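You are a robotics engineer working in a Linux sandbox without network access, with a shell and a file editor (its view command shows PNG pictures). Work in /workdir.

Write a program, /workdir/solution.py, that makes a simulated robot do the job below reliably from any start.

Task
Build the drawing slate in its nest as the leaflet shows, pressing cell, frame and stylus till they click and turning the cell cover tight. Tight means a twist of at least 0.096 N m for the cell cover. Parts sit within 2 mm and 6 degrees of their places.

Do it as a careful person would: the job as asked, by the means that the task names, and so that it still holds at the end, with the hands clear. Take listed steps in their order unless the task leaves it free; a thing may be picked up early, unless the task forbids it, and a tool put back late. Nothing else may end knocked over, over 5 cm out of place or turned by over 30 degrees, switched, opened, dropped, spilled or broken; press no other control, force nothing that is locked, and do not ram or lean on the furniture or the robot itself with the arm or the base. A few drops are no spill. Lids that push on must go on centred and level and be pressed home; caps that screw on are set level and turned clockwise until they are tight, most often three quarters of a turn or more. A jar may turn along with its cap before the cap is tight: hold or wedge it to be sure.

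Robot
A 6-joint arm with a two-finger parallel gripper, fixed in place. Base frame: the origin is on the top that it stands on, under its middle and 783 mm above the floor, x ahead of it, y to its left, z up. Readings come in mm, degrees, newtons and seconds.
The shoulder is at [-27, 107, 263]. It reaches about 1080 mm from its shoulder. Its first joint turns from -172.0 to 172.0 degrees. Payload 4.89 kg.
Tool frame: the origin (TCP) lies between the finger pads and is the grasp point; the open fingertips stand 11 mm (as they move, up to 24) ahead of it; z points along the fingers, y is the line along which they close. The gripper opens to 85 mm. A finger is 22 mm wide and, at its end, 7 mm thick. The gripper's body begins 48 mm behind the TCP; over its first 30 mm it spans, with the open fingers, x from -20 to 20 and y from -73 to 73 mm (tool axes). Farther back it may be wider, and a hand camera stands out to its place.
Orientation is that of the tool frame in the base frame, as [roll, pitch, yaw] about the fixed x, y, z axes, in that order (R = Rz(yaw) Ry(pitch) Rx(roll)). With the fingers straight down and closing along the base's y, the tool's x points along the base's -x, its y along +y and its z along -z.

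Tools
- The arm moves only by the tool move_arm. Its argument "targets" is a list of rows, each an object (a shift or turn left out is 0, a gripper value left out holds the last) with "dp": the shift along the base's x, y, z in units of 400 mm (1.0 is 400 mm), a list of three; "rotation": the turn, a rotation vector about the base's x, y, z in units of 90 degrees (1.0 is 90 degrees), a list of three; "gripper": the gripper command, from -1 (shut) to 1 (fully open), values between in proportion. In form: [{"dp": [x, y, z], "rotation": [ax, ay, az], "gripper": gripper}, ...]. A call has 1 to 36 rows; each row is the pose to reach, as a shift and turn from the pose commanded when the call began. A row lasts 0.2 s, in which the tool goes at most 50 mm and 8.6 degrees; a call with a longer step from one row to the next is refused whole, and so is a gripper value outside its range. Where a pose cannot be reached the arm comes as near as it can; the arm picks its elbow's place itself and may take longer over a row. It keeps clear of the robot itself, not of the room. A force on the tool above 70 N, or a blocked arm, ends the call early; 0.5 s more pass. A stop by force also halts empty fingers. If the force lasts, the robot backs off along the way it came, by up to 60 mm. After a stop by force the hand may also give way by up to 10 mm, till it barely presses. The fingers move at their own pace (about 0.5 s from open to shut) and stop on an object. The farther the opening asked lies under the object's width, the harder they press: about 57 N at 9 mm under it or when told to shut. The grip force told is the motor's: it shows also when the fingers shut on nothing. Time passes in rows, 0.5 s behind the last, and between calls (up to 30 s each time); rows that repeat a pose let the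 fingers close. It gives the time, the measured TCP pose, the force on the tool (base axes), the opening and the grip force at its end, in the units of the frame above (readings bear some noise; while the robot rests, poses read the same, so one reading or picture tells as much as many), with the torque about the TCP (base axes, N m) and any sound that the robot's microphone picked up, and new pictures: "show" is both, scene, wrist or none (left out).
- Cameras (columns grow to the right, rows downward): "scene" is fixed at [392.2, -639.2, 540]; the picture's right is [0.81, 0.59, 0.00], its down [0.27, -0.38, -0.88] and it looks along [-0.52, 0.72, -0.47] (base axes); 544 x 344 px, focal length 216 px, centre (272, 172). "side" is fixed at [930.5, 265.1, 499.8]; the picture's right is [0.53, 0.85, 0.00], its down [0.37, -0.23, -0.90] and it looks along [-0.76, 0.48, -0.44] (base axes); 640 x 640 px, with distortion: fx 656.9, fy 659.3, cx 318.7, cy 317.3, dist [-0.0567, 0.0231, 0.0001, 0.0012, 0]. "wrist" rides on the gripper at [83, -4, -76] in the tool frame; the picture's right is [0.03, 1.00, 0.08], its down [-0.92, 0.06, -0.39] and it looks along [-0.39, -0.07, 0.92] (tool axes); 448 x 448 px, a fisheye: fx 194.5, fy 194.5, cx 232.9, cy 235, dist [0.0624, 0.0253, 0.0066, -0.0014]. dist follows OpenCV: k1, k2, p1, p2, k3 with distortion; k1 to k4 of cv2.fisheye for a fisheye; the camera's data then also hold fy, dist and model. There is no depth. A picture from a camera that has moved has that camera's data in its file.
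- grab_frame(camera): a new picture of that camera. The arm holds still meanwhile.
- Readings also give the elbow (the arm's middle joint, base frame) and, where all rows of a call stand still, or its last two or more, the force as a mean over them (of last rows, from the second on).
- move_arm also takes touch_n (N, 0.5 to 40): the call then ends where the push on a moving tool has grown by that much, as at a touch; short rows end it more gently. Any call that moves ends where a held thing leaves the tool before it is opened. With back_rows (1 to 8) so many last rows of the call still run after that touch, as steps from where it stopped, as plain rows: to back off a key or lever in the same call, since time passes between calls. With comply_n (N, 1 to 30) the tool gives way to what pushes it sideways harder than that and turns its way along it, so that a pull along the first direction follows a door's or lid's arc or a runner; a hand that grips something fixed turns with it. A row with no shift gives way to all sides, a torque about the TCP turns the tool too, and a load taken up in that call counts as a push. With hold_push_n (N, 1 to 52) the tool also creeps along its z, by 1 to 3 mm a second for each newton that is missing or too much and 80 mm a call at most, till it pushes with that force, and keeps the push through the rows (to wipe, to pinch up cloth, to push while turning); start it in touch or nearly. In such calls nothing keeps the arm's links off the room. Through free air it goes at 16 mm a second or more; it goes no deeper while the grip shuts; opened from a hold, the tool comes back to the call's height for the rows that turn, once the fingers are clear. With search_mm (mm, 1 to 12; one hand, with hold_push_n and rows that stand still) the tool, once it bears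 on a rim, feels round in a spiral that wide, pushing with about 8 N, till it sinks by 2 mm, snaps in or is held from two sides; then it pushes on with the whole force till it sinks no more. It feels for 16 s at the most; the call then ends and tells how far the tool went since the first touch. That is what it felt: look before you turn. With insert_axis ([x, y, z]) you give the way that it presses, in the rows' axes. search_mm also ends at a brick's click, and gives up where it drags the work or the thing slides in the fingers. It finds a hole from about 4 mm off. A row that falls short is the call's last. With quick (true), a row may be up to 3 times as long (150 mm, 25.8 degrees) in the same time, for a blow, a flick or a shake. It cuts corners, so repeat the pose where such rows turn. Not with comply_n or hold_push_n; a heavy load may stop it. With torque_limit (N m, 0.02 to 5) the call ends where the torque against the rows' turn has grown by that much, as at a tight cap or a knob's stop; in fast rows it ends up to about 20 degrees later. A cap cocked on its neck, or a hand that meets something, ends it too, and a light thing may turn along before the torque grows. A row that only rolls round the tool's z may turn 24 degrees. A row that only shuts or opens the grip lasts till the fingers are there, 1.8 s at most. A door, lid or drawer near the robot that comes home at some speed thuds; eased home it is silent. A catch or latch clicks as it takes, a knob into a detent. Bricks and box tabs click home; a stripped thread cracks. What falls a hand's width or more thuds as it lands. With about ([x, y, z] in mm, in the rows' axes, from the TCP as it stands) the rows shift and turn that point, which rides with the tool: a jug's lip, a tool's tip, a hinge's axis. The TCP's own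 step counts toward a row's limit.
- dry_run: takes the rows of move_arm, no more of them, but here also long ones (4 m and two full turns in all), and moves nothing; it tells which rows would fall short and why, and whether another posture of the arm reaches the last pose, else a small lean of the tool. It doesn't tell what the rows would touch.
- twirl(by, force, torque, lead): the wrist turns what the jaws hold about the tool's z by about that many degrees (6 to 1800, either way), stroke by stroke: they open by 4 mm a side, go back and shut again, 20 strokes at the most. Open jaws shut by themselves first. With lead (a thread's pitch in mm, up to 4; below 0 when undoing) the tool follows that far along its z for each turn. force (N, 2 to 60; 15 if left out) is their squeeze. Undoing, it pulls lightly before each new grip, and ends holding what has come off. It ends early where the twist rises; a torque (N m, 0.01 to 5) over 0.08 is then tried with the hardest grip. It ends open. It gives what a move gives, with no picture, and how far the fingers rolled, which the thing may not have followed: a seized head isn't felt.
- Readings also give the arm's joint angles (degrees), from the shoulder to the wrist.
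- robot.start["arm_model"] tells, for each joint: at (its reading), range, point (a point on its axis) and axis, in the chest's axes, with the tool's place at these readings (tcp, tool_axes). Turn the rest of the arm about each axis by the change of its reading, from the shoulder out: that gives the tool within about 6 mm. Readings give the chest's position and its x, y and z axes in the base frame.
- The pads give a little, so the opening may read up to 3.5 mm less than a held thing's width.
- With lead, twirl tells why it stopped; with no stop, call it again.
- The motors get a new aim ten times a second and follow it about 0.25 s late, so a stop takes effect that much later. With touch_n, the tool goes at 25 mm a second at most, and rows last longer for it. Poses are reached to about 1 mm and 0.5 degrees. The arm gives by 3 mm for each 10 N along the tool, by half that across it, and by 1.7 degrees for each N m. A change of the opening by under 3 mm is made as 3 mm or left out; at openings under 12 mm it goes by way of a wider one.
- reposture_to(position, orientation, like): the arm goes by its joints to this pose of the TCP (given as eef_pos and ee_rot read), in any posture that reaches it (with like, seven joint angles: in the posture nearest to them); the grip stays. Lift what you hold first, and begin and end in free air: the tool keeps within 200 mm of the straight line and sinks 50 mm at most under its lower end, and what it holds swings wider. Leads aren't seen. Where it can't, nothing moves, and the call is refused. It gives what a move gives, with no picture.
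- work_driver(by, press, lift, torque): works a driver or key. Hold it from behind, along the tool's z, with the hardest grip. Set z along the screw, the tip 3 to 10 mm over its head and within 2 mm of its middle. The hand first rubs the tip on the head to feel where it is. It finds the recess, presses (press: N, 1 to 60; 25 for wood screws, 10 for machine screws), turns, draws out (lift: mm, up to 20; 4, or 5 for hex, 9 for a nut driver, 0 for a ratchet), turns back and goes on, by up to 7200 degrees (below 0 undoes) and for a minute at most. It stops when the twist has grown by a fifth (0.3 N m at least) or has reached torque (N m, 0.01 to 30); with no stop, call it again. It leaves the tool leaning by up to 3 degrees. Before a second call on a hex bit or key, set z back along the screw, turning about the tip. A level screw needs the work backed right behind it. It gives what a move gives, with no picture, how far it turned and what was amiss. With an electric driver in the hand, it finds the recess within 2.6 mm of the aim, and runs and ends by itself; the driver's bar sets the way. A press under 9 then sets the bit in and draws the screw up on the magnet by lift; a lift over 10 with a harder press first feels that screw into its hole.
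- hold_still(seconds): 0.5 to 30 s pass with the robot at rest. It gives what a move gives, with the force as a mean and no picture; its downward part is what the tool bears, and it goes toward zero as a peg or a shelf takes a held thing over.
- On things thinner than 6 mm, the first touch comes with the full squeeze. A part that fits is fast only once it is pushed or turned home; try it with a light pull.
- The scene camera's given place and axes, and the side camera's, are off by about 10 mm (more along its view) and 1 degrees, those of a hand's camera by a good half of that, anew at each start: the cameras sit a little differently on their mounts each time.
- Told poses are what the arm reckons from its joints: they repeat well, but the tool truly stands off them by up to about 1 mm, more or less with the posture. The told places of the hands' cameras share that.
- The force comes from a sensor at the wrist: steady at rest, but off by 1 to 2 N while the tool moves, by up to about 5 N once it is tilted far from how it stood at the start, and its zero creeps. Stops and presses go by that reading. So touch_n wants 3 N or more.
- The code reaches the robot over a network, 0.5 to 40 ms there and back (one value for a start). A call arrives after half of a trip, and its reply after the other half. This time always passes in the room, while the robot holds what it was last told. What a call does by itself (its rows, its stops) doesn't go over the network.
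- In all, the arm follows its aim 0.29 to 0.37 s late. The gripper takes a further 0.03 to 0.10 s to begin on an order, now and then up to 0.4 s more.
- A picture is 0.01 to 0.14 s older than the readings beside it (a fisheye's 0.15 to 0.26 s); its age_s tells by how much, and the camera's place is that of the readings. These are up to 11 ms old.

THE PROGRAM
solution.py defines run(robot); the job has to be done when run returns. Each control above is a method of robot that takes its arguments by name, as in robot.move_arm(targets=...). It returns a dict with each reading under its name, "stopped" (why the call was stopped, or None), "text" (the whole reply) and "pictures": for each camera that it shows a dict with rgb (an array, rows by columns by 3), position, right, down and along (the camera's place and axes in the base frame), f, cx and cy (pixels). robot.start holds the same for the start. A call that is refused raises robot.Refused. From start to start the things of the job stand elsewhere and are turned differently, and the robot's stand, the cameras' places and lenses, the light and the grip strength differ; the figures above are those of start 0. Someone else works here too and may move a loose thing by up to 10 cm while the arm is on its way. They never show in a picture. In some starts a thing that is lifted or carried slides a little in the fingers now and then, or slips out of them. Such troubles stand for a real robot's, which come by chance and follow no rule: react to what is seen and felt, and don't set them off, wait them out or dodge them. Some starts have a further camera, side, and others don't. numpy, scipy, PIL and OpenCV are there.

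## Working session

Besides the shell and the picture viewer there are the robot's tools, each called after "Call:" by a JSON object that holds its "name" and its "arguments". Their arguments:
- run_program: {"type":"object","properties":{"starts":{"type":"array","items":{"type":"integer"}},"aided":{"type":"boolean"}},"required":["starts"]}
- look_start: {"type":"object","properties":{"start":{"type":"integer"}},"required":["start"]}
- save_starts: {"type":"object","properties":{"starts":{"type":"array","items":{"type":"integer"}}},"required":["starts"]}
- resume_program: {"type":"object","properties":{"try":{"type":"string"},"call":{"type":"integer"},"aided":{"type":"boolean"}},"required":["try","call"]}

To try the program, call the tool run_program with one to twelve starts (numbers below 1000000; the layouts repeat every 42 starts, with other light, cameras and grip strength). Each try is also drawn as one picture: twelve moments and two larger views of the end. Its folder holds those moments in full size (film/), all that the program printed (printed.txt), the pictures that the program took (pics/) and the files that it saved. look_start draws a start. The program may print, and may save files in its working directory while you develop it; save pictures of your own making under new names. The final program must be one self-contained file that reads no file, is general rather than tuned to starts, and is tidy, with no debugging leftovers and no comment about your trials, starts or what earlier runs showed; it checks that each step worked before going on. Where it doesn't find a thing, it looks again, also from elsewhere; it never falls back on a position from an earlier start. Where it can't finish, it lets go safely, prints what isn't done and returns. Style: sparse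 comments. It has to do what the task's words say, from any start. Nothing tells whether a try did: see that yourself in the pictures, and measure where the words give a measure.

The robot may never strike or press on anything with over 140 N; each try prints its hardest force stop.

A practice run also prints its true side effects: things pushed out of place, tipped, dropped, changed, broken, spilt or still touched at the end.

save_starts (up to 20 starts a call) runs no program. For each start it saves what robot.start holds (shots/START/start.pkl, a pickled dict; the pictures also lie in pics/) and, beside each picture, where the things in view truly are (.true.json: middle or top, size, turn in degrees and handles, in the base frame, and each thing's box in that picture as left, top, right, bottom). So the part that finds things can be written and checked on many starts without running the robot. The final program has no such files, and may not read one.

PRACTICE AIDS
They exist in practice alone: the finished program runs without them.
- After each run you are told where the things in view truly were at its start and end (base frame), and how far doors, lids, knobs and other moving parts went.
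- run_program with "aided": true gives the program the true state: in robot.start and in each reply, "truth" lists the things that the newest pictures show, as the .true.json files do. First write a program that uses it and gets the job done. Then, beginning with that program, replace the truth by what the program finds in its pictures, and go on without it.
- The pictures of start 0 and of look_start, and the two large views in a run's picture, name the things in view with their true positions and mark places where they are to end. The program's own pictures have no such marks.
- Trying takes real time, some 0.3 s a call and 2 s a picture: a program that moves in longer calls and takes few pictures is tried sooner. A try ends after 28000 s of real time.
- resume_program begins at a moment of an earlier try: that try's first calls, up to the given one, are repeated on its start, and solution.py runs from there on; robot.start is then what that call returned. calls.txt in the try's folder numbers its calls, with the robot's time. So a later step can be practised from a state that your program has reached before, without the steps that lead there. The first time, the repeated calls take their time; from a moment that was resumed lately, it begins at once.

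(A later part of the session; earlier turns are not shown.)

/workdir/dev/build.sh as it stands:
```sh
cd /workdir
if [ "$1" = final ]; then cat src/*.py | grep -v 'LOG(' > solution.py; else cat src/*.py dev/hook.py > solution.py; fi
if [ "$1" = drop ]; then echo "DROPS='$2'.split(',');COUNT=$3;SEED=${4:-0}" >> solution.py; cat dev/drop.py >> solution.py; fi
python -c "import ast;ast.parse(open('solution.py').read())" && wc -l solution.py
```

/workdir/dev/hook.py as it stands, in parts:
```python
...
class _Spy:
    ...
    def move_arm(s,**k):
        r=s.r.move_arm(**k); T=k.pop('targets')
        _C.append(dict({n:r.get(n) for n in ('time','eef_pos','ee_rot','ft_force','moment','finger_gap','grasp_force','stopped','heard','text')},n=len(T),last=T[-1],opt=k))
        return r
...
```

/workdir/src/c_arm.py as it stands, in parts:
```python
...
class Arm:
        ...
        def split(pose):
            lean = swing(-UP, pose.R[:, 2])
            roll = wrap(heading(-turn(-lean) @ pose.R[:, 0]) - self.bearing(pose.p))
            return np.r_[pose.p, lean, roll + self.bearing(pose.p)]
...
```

View /workdir/v/a.png

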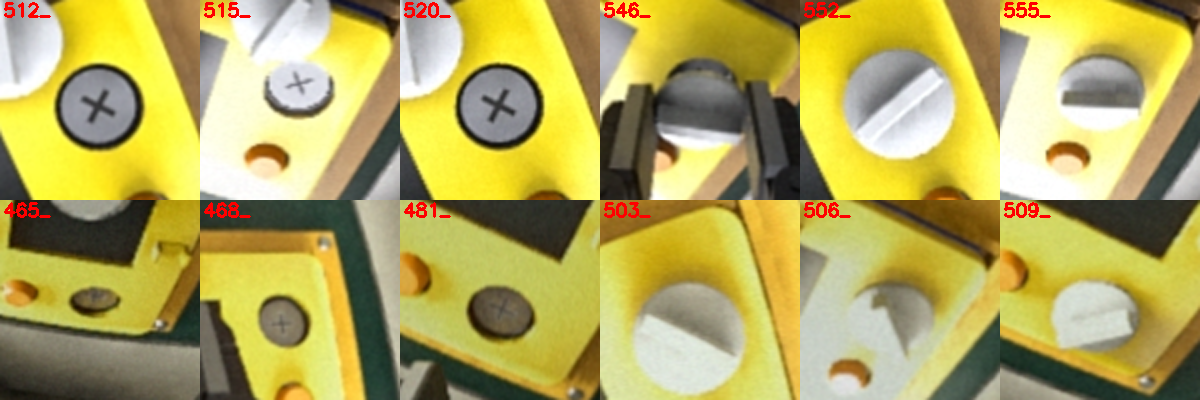

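```bash
cd /workdir; cat dev/hop.py; grep -l "cover again" runs/*/printed.txt; grep -c "TROUBLE cover" runs/0[67]*/log.txt | grep -v ":0"
```

```text
import glob,pickle,re,sys,numpy as np
row=[]
for f in sorted(glob.glob(f'runs/{sys.argv[1]}*/log.txt')):
    r=f.split('/')[1]
    if int(r[:3])<33: continue
    T=open(f).read().splitlines(); name=None; D=None
    for l in T:
        w=l.split()
        if len(w)>3 and w[2]=='inspect': name=w[3]
        if len(w)>3 and w[2]=='choose': yaw=w[-1]
        if len(w)>3 and w[2]=='poke' and name=='cover':
            D=D or pickle.load(open(f[:-3]+'pkl','rb')); L=D['L']; i=int(w[1][1:])
            def g(i,n,step):
                for j in range(i,i+4*step,step):
                    for t in (L[j]['truth'] or []) if 0<=j<len(L) else []:
                        if t['name']==n: return t
            a,b=g(i,'erase key',-1),g(i+1,'erase key',1); c,d=g(i,'cell cover',-1),g(i+1,'cell cover',1)
            if a and b: row.append('%s y%d key%d cov%d'%(r.replace('_start','/')[1:],float(yaw),(b['yaw']-a['yaw']+180)%360-180,(d['yaw']-c['yaw']+180)%360-180))
print('; '.join(row))
runs/074_start4230/printed.txt
runs/079_start8402/printed.txt
runs/079_start8405/printed.txt
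runs/079_start8413/printed.txt
runs/064_start60/log.txt:1
runs/065_start91/log.txt:1
runs/069_start98/log.txt:1
```

```bash
cd /workdir && sed -n 500,513p runs/079_start8402/calls.txt | tr '\n' ';'; echo; sed -n 444,462p runs/079_start8405/calls.txt | tr '\n' ';'; echo; grep -B8 -A3 "TROUBLE cover" runs/069_start98/log.txt | cut -c1-170; cat > dev/t.py <<'EOF'
import glob,re
for f in sorted(glob.glob('runs/0[6-8]*/log.txt')):
    r=f.split('/')[1]
    if int(r[:3])<66: continue
    name=None; out=[]
    for l in open(f):
        w=l.split()
        if len(w)>3 and w[2]=='inspect': name=w[3]
        if name=='cover' and len(w)>3 and w[2]=='poke':
            z=float(re.findall(r'[-\d.]+',l.split('[')[1].split(']')[0])[2]); out.append('h%.1f s%s'%(-z,w[-1][:3]))
        if name=='cover' and len(w)>3 and w[2]=='CHECK': out.append('z'+re.findall(r'[-\d.]+',l.split('[')[1].split(']')[0])[2]+' t'+w[-1])
    if out: print(r[1:].replace('_start','/'),*out,end='; ')
EOF
python dev/t.py
```

```text
500 925.5 s move_arm;501 925.5 s grab_frame;502 929.9 s move_arm;503 931.6 s move_arm;504 931.6 s grab_frame;505 933.6 s move_arm;506 938.4 s move_arm;507 940.1 s move_arm;508 941.7 s move_arm;509 943.4 s move_arm;510 945.5 s move_arm;511 947.0 s move_arm;512 948.2 s move_arm;513 949.5 s move_arm;
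444 832.8 s move_arm;445 835.3 s move_arm;446 837.0 s move_arm;447 837.0 s grab_frame;448 838.7 s move_arm;449 840.2 s move_arm;450 842.0 s move_arm;451 845.3 s move_arm;452 847.4 s move_arm;453 847.4 s grab_frame;454 851.8 s move_arm;455 853.5 s move_arm;456 853.5 s grab_frame;457 858.8 s move_arm;458 860.5 s move_arm;459 860.5 s grab_frame;460 862.7 s move_arm;461 865.2 s move_arm;462 866.9 s move_arm;
  677 #89 choose 1.24 29.81 [ 0. 0. 24.73] lean 0.00 yaw -44.75
  681 #90 pre [ 0. -0.03 -0.23] [0.69 0.59 0.58] | err [-0.38 -0.64 -2.03] -0.00 tilt 0
  693 #90 touched -1.41
  697 #91 grip [-0.29 -0. -0.09] -0.31 15.80 | hand [-1.23 -0.2 -8.1 ] 150 tilt 0
  705 #92 carried -0.31 | hand [-0.35 0.4 -7.6 ] 151 tilt 0
  712 #93 poke 0 0 [ 0.1 0.17 -5.17] slid 0.00
  732 #96 inspect cover [56.11 12.5 16.43] 105.16 12.17 [0.8 0.55 0.7 ] False | err [-1.1 -0.46 -0.74] -0.00 tilt 13
  732 #96 CHECK cover [-0.26 -3.83 1.42] 104.91 12.17
  732 #96 TROUBLE cover the cover is off its seat
  741 #98 inspect cover [56.28 12.21 16.28] 105.09 12.22 [0.75 0.78] False | err [-0.93 -0.75 -0.9 ] 0.00 tilt 13
  741 #98 CHECK cover [-0.08 -4.11 1.27] 104.84 12.22
  741 #98 choose 33.32 29.81 [-2.2 0.59 25.9 ] lean 12.00 yaw -44.75
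67/91 h3.9 s0.0 z2.9 t0.00 h9.9 s1.5 h10.1 s1.0 h9.9 s0.5 h10.1 s1.0 h9.8 s1.5 h9.7 s0.5 h10.2 s1.0 h9.9 s0.5 z9.94 t0.00 h9.9 s0.5 h9.8 s0.5 h9.9 s0.5 h9.8 s0.0 h9.8 s0.0 h9.9 s0.5 h9.9 s0.0 h10.0 s0.5 z9.95 t0.00 h9.8 s0.5 h9.7 s0.5 h9.9 s0.5 h9.9 s0.5 h10.0 s0.5 h9.9 s0.5 h10.0 s0.5 h9.9 s0.5 z8.91 t0.00 h8.8 s0.0 h9.0 s0.0 h8.9 s0.0 h9.0 s0.0 h8.9 s0.0 h9.0 s0.0 h9.0 s0.0 h9.0 s0.0 z8.61 t0.00 h8.7 s0.0 h8.6 s0.0 h8.6 s0.0 h8.6 s0.0 h8.7 s0.0 h8.6 s0.0 h8.6 s0.0 h8.7 s0.0 z8.46 t0.00 h8.5 s0.0 h8.5 s0.0 h8.2 s0.0 h8.3 s0.0 h8.3 s0.0 h8.3 s0.0 h8.8 s0.0 h8.7 s0.0 z8.79 t0.00 h8.9 s0.0 h8.9 s0.0 h9.1 s0.0 h9.0 s0.0 h8.9 s0.0 h8.8 s0.0 h8.7 s0.0 h8.9 s0.0 z8.35 t12.69 h9.8 s0.0 h9.7 s0.0 h9.7 s0.0 h9.8 s0.0 h9.6 s0.0 h9.8 s0.0 h9.7 s0.0 h9.7 s0.0 z8.57 t9.15 h9.5 s0.0 h8.8 s0.0 h9.5 s0.0 h9.7 s0.0 h9.5 s0.0 h6.9 s0.0 h9.4 s0.0 h7.0 s0.0 z6.48 t0.00 h9.0 s1.0 h8.5 s1.0 h10.2 s2.0 h10.4 s3.5 h11.3 s5.0 h10.3 s4.5 h10.6 s4.0 h10.5 s4.5 z6.07 t0.00; 68/91 h3.4 s0.0 z1.73 t0.00 h3.9 s0.0 z1.33 t0.00 h7.3 s0.0 z2.08 t0.00 z2.08 t11.36 z1.38 t13.90 h5.6 s0.0 z1.4 t0.00 h8.2 s0.0 h8.0 s0.0; 69/102 h4.9 s0.0 z0.37 t0.00; 69/105 h4.4 s0.0 z1.44 t0.00; 69/106 h4.6 s0.0 z1.54 t0.00; 69/107 h6.3 s1.5 z1.88 t0.00; 69/85 h4.9 s0.0 z1.66 t0.00; 69/91 h4.2 s0.0 z1.54 t0.00; 69/97 h6.8 s1.5 z2.64 t0.00; 69/98 h5.2 s0.0 z1.42 t12.17 z1.27 t12.22 h6.0 s1.0 z2.6 t0.00; 77/4225 h5.1 s0.5 z1.29 t0.00; 78/4225 h5.5 s0.5 z1.16 t0.00; 80/8402 h5.7 s0.5 z1.29 t4.87; 80/8405 h4.6 s0.0 z1.24 t0.00; 80/8408 h4.8 s0.0 z2.18 t0.00; 
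```

```bash
cd /workdir && ls runs/079_start8402/pics | grep png | sort -n | tail -24 | cut -c1-3 | tr '\n' ' '; echo; ls runs/079_start8405/pics | grep png | sort -n | tail -24 | cut -c1-3| tr '\n' ' '; echo; sed -n 468,500p runs/079_start8402/calls.txt | tr '\n' ';' | sed 's/ s move_arm//g'; echo; sed -n 415,444p runs/079_start8405/calls.txt | tr '\n' ';'| sed 's/ s move_arm//g'; cat runs/079_start8402/pics/512_wrist.json | tr -d ' \n' | cut -c1-500; cat dev/exp_cov.py | head -50
```

```text
465 479 481 483 486 489 505 512 515 520 522 524 527 546 552 555 613 615 617 630 636 638 649 653 
436 440 442 444 448 461 463 465 468 481 483 486 497 503 506 509 570 572 575 584 590 592 602 607 
468 867.6;469 869.3;470 869.3 s grab_frame;471 872.0;472 872.0 s grab_frame;473 875.6;474 875.6 s grab_frame;475 877.8;476 881.8;477 881.9 s grab_frame;478 883.6;479 885.2;480 886.9;481 888.6;482 890.3;483 894.0;484 895.9;485 897.9;486 899.6;487 902.9;488 904.6;489 906.2;490 907.9;491 909.6;492 911.3;493 913.0;494 914.7;495 914.7 s grab_frame;496 916.6;497 918.1;498 920.0;499 923.4;500 925.5;
415 769.4 s grab_frame;416 773.4;417 773.4 s grab_frame;418 774.8;419 779.7;420 779.7 s grab_frame;421 781.4;422 785.1;423 786.5;424 788.2;425 794.7;426 797.4;427 798.5;428 800.0;429 801.9;430 803.3;431 807.3;432 807.3 s grab_frame;433 810.9;434 810.9 s grab_frame;435 816.5;436 820.8;437 820.8 s grab_frame;438 822.5;439 824.2;440 827.6;441 828.5;442 829.4;443 831.1;444 832.8;{"position":[667.4,-471.9,137.7],"right":[0.4529,-0.8899,0.0542],"down":[-0.8362,-0.4029,0.3723],"along":[-0.3094,-0.214,-0.9265],"f":213.1,"cx":210.6,"cy":224.1,"fy":213.1,"dist":[0.0062,0.0324,0.0062,-0.0016],"model":"fisheye","age_s":0.22}

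def _build(self):
    self.bench=Bench(self.arm); arm=self.arm; step=self.todo[0]; goal=self.seat(step); out=[]
    def T():
        self.bench.look_at(goal.p,55); t={x['name']:x for x in _L[-1]['truth']}; k=t['erase key']; c=t['cell cover']
        return 'k%d/%d c%d/%d f%d'%(k['yaw'],k['tilt'],c['centre'][2],c['tilt'],sum(t['slate frame']['centre']))
    out.append(T()); thr=arm.through
    def undo(poses,gap=None,step=45.):
        if self.taken_from and step==5:
            arm.through=thr; a=arm.aim; q=Pose(a.p+.5*UP,turn([0,0,60])@a.R); thr([q]); arm.follow([q.shifted(z*UP) for z in (1,2,3,4,5,6)]); thr([q.shifted(12*UP)],step=3)
        return thr(poses,gap,step)
    for i,(x,y) in enumerate(TESTS):
        self.arm.sounds, self.regrips, self.doubts, self.threaded = "", 0, 2, False; self.bench.strayed=set()
        try:
            self.bring(step,goal@Pose([x,y,0])); out.append(f'{x},{y} '+[t for t in _T if ' poke ' in t][-1].split(' 0 0 ')[-1].split('slid')[0]+T()+arm.sounds)
            if abs(int(out[-1].split(' f')[1][:4])-int(out[0].split(' f')[1][:4]))>3: break
            seen=self.bench.find('cover'); arm.through=undo; self.shelve(seen,self.choose(seen,[(0,self.rest(37*i))]+[(20,self.rest(y)) for y in range(0,360,30)]))
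        except Trouble as e: out.append(str(e)); self.let_go()
        arm.through=thr
    print('\n'.join(out))
Job.build=_build
```

```bash
cd /workdir && cat > dev/pairs.py <<'EOF'
import sys,glob
r=sys.argv[1]; a,b=map(int,sys.argv[2:4])
G=[int(l.split()[0]) for l in open(f'runs/{r}/calls.txt') if 'grab' in l]
P=sorted(int(f.split('/')[-1].split('_')[0]) for f in glob.glob(f'runs/{r}/pics/*wrist.png'))
print(len(G),len(P),[(g,p) for g,p in zip(G,P[-len(G):]) if a<=p<=b])
EOF
python dev/pairs.py 079_start8402 475 520; python dev/pairs.py 079_start8405 410 470; sed -n 398,416p runs/079_start8405/calls.txt | tr '\n' ';'| sed 's/ s move_arm//g'
```

```text
116 117 [(431, 479), (433, 481), (435, 483), (437, 486), (440, 489), (456, 505), (462, 512), (465, 515), (470, 520)]
107 108 [(377, 423), (383, 429), (386, 433), (389, 436), (393, 440), (395, 442), (397, 444), (401, 448), (413, 461), (415, 463), (417, 465), (420, 468)]
398 735.9;399 740.8;400 742.5;401 742.5 s grab_frame;402 744.2;403 745.9;404 749.6;405 751.1;406 752.8;407 756.9;408 759.2;409 760.3;410 761.8;411 763.7;412 766.7;413 766.7 s grab_frame;414 769.4;415 769.4 s grab_frame;416 773.4;
```

```bash
cd /workdir && python dev/pairs.py 079_start8405 385 430; cat > dev/t.py <<'EOF'
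import numpy as np,glob,json,cv2
ims=[]
for run,ns in (('079_start8402',[489,505,512]),('079_start8405',[423,429,433,436,448,461,463])):
    for n in ns:
        im=cv2.resize(cv2.imread(f'runs/{run}/pics/{n}_wrist.png')[130:448,65:383],(260,260),interpolation=cv2.INTER_AREA); cv2.putText(im,str(n),(3,16),0,.6,(0,0,255),2); ims.append(im)
cv2.imwrite('v/a.png',np.vstack([np.hstack(ims[:5]),np.hstack(ims[5:])]))
EOF
python dev/t.py
```

```text
107 108 [(352, 397), (354, 399), (356, 401), (358, 403), (360, 405), (363, 408), (377, 423), (383, 429)]
```

View /workdir/v/a.png

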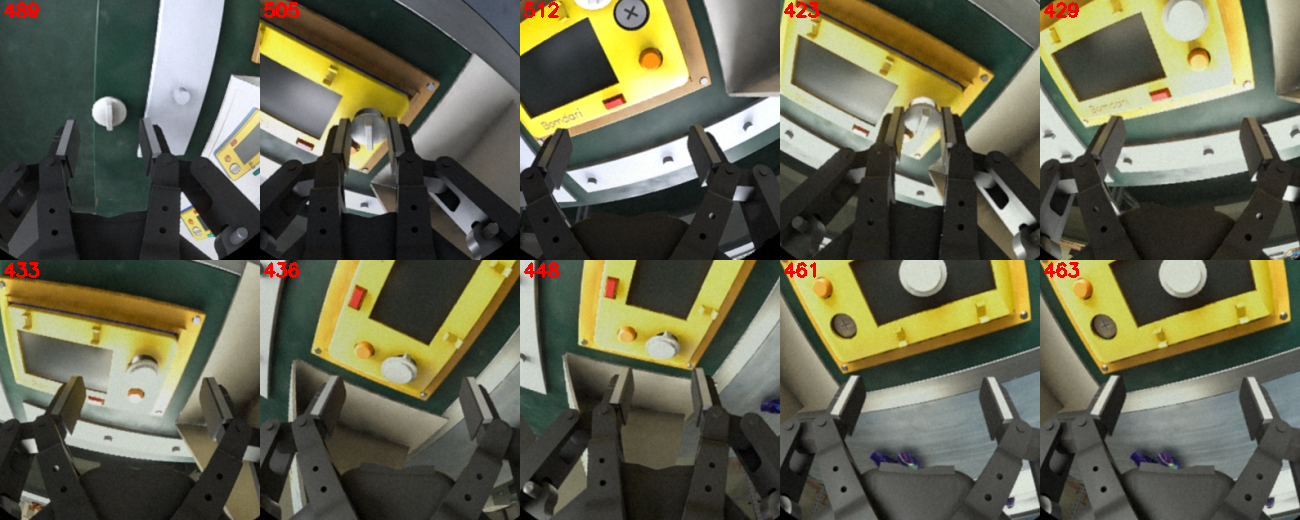

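```bash
cd /workdir && grep -c "0.2, 150" src/b2_parts.py; cat > solution.py <<'EOF'
def run(robot):
    def show(r): print({k:r.get(k) for k in ('time','eef_pos','ee_rot','ft_force','moment','finger_gap','grasp_force','stopped','heard')})
    def T(): print([(t['name'],t['centre'],t['tilt'],t['yaw']) for t in robot.grab_frame(camera='wrist')['truth'] if t['name'] in('cell cover','slate frame','slate back','coin cell')])
    show(robot.start); T()
    show(robot.hold_still(seconds=1)); T()
    g=(robot.start['finger_gap']+5)/42.5-1
    show(robot.move_arm(targets=[{'gripper':g}]*3)); T()
EOF
```

```text
1
```

Call:
{"name": "resume_program", "arguments": {"try": "079_start8405", "call": 378, "aided": true}}

```text
start 8405: the program ran to its end; ended at 704 s after 5 calls; force stops 0; side effects: slate lid is still touched; picture: runs/081_start8405/film.png
truly, at the start (base frame, mm): round magnet middle [176.0, 652.0, 16.0], turned -91.0 degrees; round magnet middle [210.0, 868.0, 16.0], turned -121.0 degrees; slate circuit board middle [124.0, 553.0, 16.0], turned -132.0 degrees; erase key middle [248.0, 801.0, 6.0], turned -146.0 degrees; lock slider middle [176.0, 629.0, 15.0], turned 173.0 degrees; screen panel middle [110.0, 436.0, 16.0], turned 66.0 degrees; coin cell middle [188.0, 757.0, 15.0], turned 58.0 degrees; slate frame middle [11.0, 542.0, 16.0], turned 133.0 degrees; cell cover middle [223.0, 889.0, 13.0], turned 75.0 degrees; stylus middle [61.0, 320.0, 4.0], turned -171.0 degrees
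truly, at the end (base frame, mm): round magnet middle [41.0, 698.0, 13.0], turned -107.0 degrees; round magnet middle [45.0, 742.0, 13.0], turned -110.0 degrees; slate circuit board middle [50.0, 791.0, 17.0], turned 84.0 degrees; erase key middle [68.0, 789.0, 23.0], turned -20.0 degrees; lock slider middle [84.0, 751.0, 19.0], turned -96.0 degrees; screen panel middle [42.0, 720.0, 19.0], turned 84.0 degrees; coin cell middle [35.0, 793.0, 18.0], turned 86.0 degrees; slate frame middle [45.0, 738.0, 24.0], turned 84.0 degrees; cell cover middle [40.0, 784.0, 30.0], turned 29.0 degrees; stylus middle [61.0, 320.0, 4.0], turned -171.0 degrees; slate back middle [45.0, 738.0, 14.0], turned 84.0 degrees; small parts board middle [193.0, 785.0, 6.0], turned 81.0 degrees; slate leaflet middle [62.0, 1079.0, 140.0], turned 85.0 degrees; battery middle [-242.0, 916.0, 9.0], turned -101.0 degrees; front shell middle [-259.0, 874.0, 9.0], turned 77.0 degrees; slate parts board middle [77.0, 488.0, 9.0], turned 83.0 degrees
{'time': 700.5, 'eef_pos': [34.7, 792.5, 51.3], 'ee_rot': [180.0, 0.1, -155.6], 'ft_force': [0.8, 0.7, 0.0], 'moment': [-0.11, 0.08, 0.03], 'finger_gap': 28.5, 'grasp_force': 19.5, 'stopped': None, 'heard': None}
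[('coin cell', [35.0, 793.0, 18.0], 0, 85.0), ('slate frame', [45.0, 738.0, 24.0], 0, 84.0), ('cell cover', [35.0, 793.0, 34.0], 0, 10.0), ('slate back', [45.0, 738.0, 14.0], 0, 84.0)]
{'time': 702.0, 'eef_pos': [34.7, 792.5, 51.4], 'ee_rot': [180.0, 0.1, -155.6], 'ft_force': [0.9, 0.3, -0.1], 'moment': [-0.05, 0.11, 0.01], 'finger_gap': 28.5, 'grasp_force': 19.6, 'stopped': None, 'heard': None}
[('coin cell', [35.0, 793.0, 18.0], 0, 85.0), ('slate frame', [45.0, 738.0, 24.0], 0, 84.0), ('cell cover', [35.0, 793.0, 34.0], 0, 10.0), ('slate back', [45.0, 738.0, 14.0], 0, 84.0)]
{'time': 703.5, 'eef_pos': [34.7, 792.5, 51.4], 'ee_rot': [180.0, 0.1, -155.6], 'ft_force': [0.8, 0.5, 0.4], 'moment': [-0.07, 0.09, 0.01], 'finger_gap': 33.2, 'grasp_force': 0.0, 'stopped': None, 'heard': None}
[('coin cell', [35.0, 793.0, 18.0], 0, 86.0), ('slate frame', [45.0, 738.0, 24.0], 0, 84.0), ('cell cover', [40.0, 784.0, 30.0], 125, 29.0), ('slate back', [45.0, 738.0, 14.0], 0, 84.0)]
```

Call:
{"name": "resume_program", "arguments": {"try": "079_start8402", "call": 457, "aided": true}}

```text
start 8402: the program ran to its end; ended at 849 s after 5 calls; force stops 0; side effects: none; picture: runs/082_start8402/film.png
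truly, at the start (base frame, mm): round magnet middle [469.0, -509.0, 15.0], turned 115.0 degrees; round magnet middle [624.0, -648.0, 15.0], turned -49.0 degrees; slate circuit board middle [432.0, -404.0, 15.0], turned 132.0 degrees; erase key middle [613.0, -310.0, 5.0], turned 75.0 degrees; lock slider middle [640.0, -601.0, 2.0], turned 142.0 degrees; screen panel middle [353.0, -319.0, 15.0], turned 128.0 degrees; coin cell middle [549.0, -578.0, 14.0], turned 155.0 degrees; slate frame middle [476.0, -217.0, 17.0], turned -92.0 degrees; cell cover middle [603.0, -701.0, 5.0], turned -35.0 degrees; stylus middle [256.0, -386.0, 2.0], turned 150.0 degrees; front shell middle [626.0, -90.0, 8.0], turned -38.0 degrees; battery middle [656.0, -125.0, 8.0], turned 144.0 degrees; toy handle number two middle [662.0, -116.0, 4.0], turned 144.0 degrees
truly, at the end (base frame, mm): round magnet middle [620.0, -452.0, 12.0], turned -168.0 degrees; round magnet middle [585.0, -423.0, 12.0], turned -146.0 degrees; slate circuit board middle [657.0, -484.0, 16.0], turned -41.0 degrees; erase key middle [645.0, -498.0, 22.0], turned 35.0 degrees; lock slider middle [604.0, -490.0, 18.0], turned 140.0 degrees; screen panel middle [602.0, -437.0, 18.0], turned 140.0 degrees; coin cell middle [668.0, -472.0, 17.0], turned 180.0 degrees; slate frame middle [616.0, -449.0, 23.0], turned -40.0 degrees; cell cover middle [668.0, -472.0, 29.0], turned -100.0 degrees; stylus middle [256.0, -386.0, 2.0], turned 150.0 degrees; slate back middle [616.0, -449.0, 13.0], turned -40.0 degrees; small parts board middle [566.0, -594.0, 5.0], turned -40.0 degrees; slate leaflet middle [872.0, -655.0, 134.0], turned -40.0 degrees; slate parts board middle [409.0, -332.0, 8.0], turned -46.0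 degrees; front shell middle [901.0, -276.0, 8.0], turned -47.0 degrees; toy handle number three middle [934.0, -306.0, 4.0], turned 135.0 degrees
{'time': 846.0, 'eef_pos': [667.9, -473.2, 49.3], 'ee_rot': [179.9, 0.1, 80.0], 'ft_force': [0.5, 0.0, 0.6], 'moment': [-0.04, 0.03, 0.01], 'finger_gap': 28.0, 'grasp_force': 19.5, 'stopped': None, 'heard': None}
[('coin cell', [668.0, -472.0, 17.0], 0, 180.0), ('slate frame', [616.0, -449.0, 23.0], 0, -40.0), ('cell cover', [668.0, -472.0, 33.0], 1, -100.0), ('slate back', [616.0, -449.0, 13.0], 0, -40.0)]
{'time': 847.6, 'eef_pos': [667.9, -473.2, 49.3], 'ee_rot': [179.9, 0.1, 80.0], 'ft_force': [0.6, -0.2, 0.8], 'moment': [0.0, 0.06, 0.02], 'finger_gap': 28.0, 'grasp_force': 19.3, 'stopped': None, 'heard': None}
[('coin cell', [668.0, -472.0, 17.0], 0, 180.0), ('slate frame', [616.0, -449.0, 23.0], 0, -40.0), ('cell cover', [668.0, -472.0, 33.0], 1, -100.0), ('slate back', [616.0, -449.0, 13.0], 0, -40.0)]
{'time': 849.1, 'eef_pos': [667.9, -473.3, 49.3], 'ee_rot': [179.9, 0.1, 80.0], 'ft_force': [0.6, -0.3, 0.5], 'moment': [0.0, 0.05, 0.02], 'finger_gap': 33.2, 'grasp_force': 0.1, 'stopped': None, 'heard': None}
[('coin cell', [668.0, -472.0, 17.0], 0, 180.0), ('slate frame', [616.0, -449.0, 23.0], 0, -40.0), ('cell cover', [668.0, -472.0, 29.0], 0, -100.0), ('slate back', [616.0, -449.0, 13.0], 0, -40.0)]
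```

```bash
cd /workdir && sh dev/build.sh final && python dev/unused.py; awk 'length>120' solution.py; grep -c -E "LOG|truth|open\(|pickle" solution.py; rm -rf bak/src_083; cp -r src bak/src_083
```

```text
1694 solution.py
0
```

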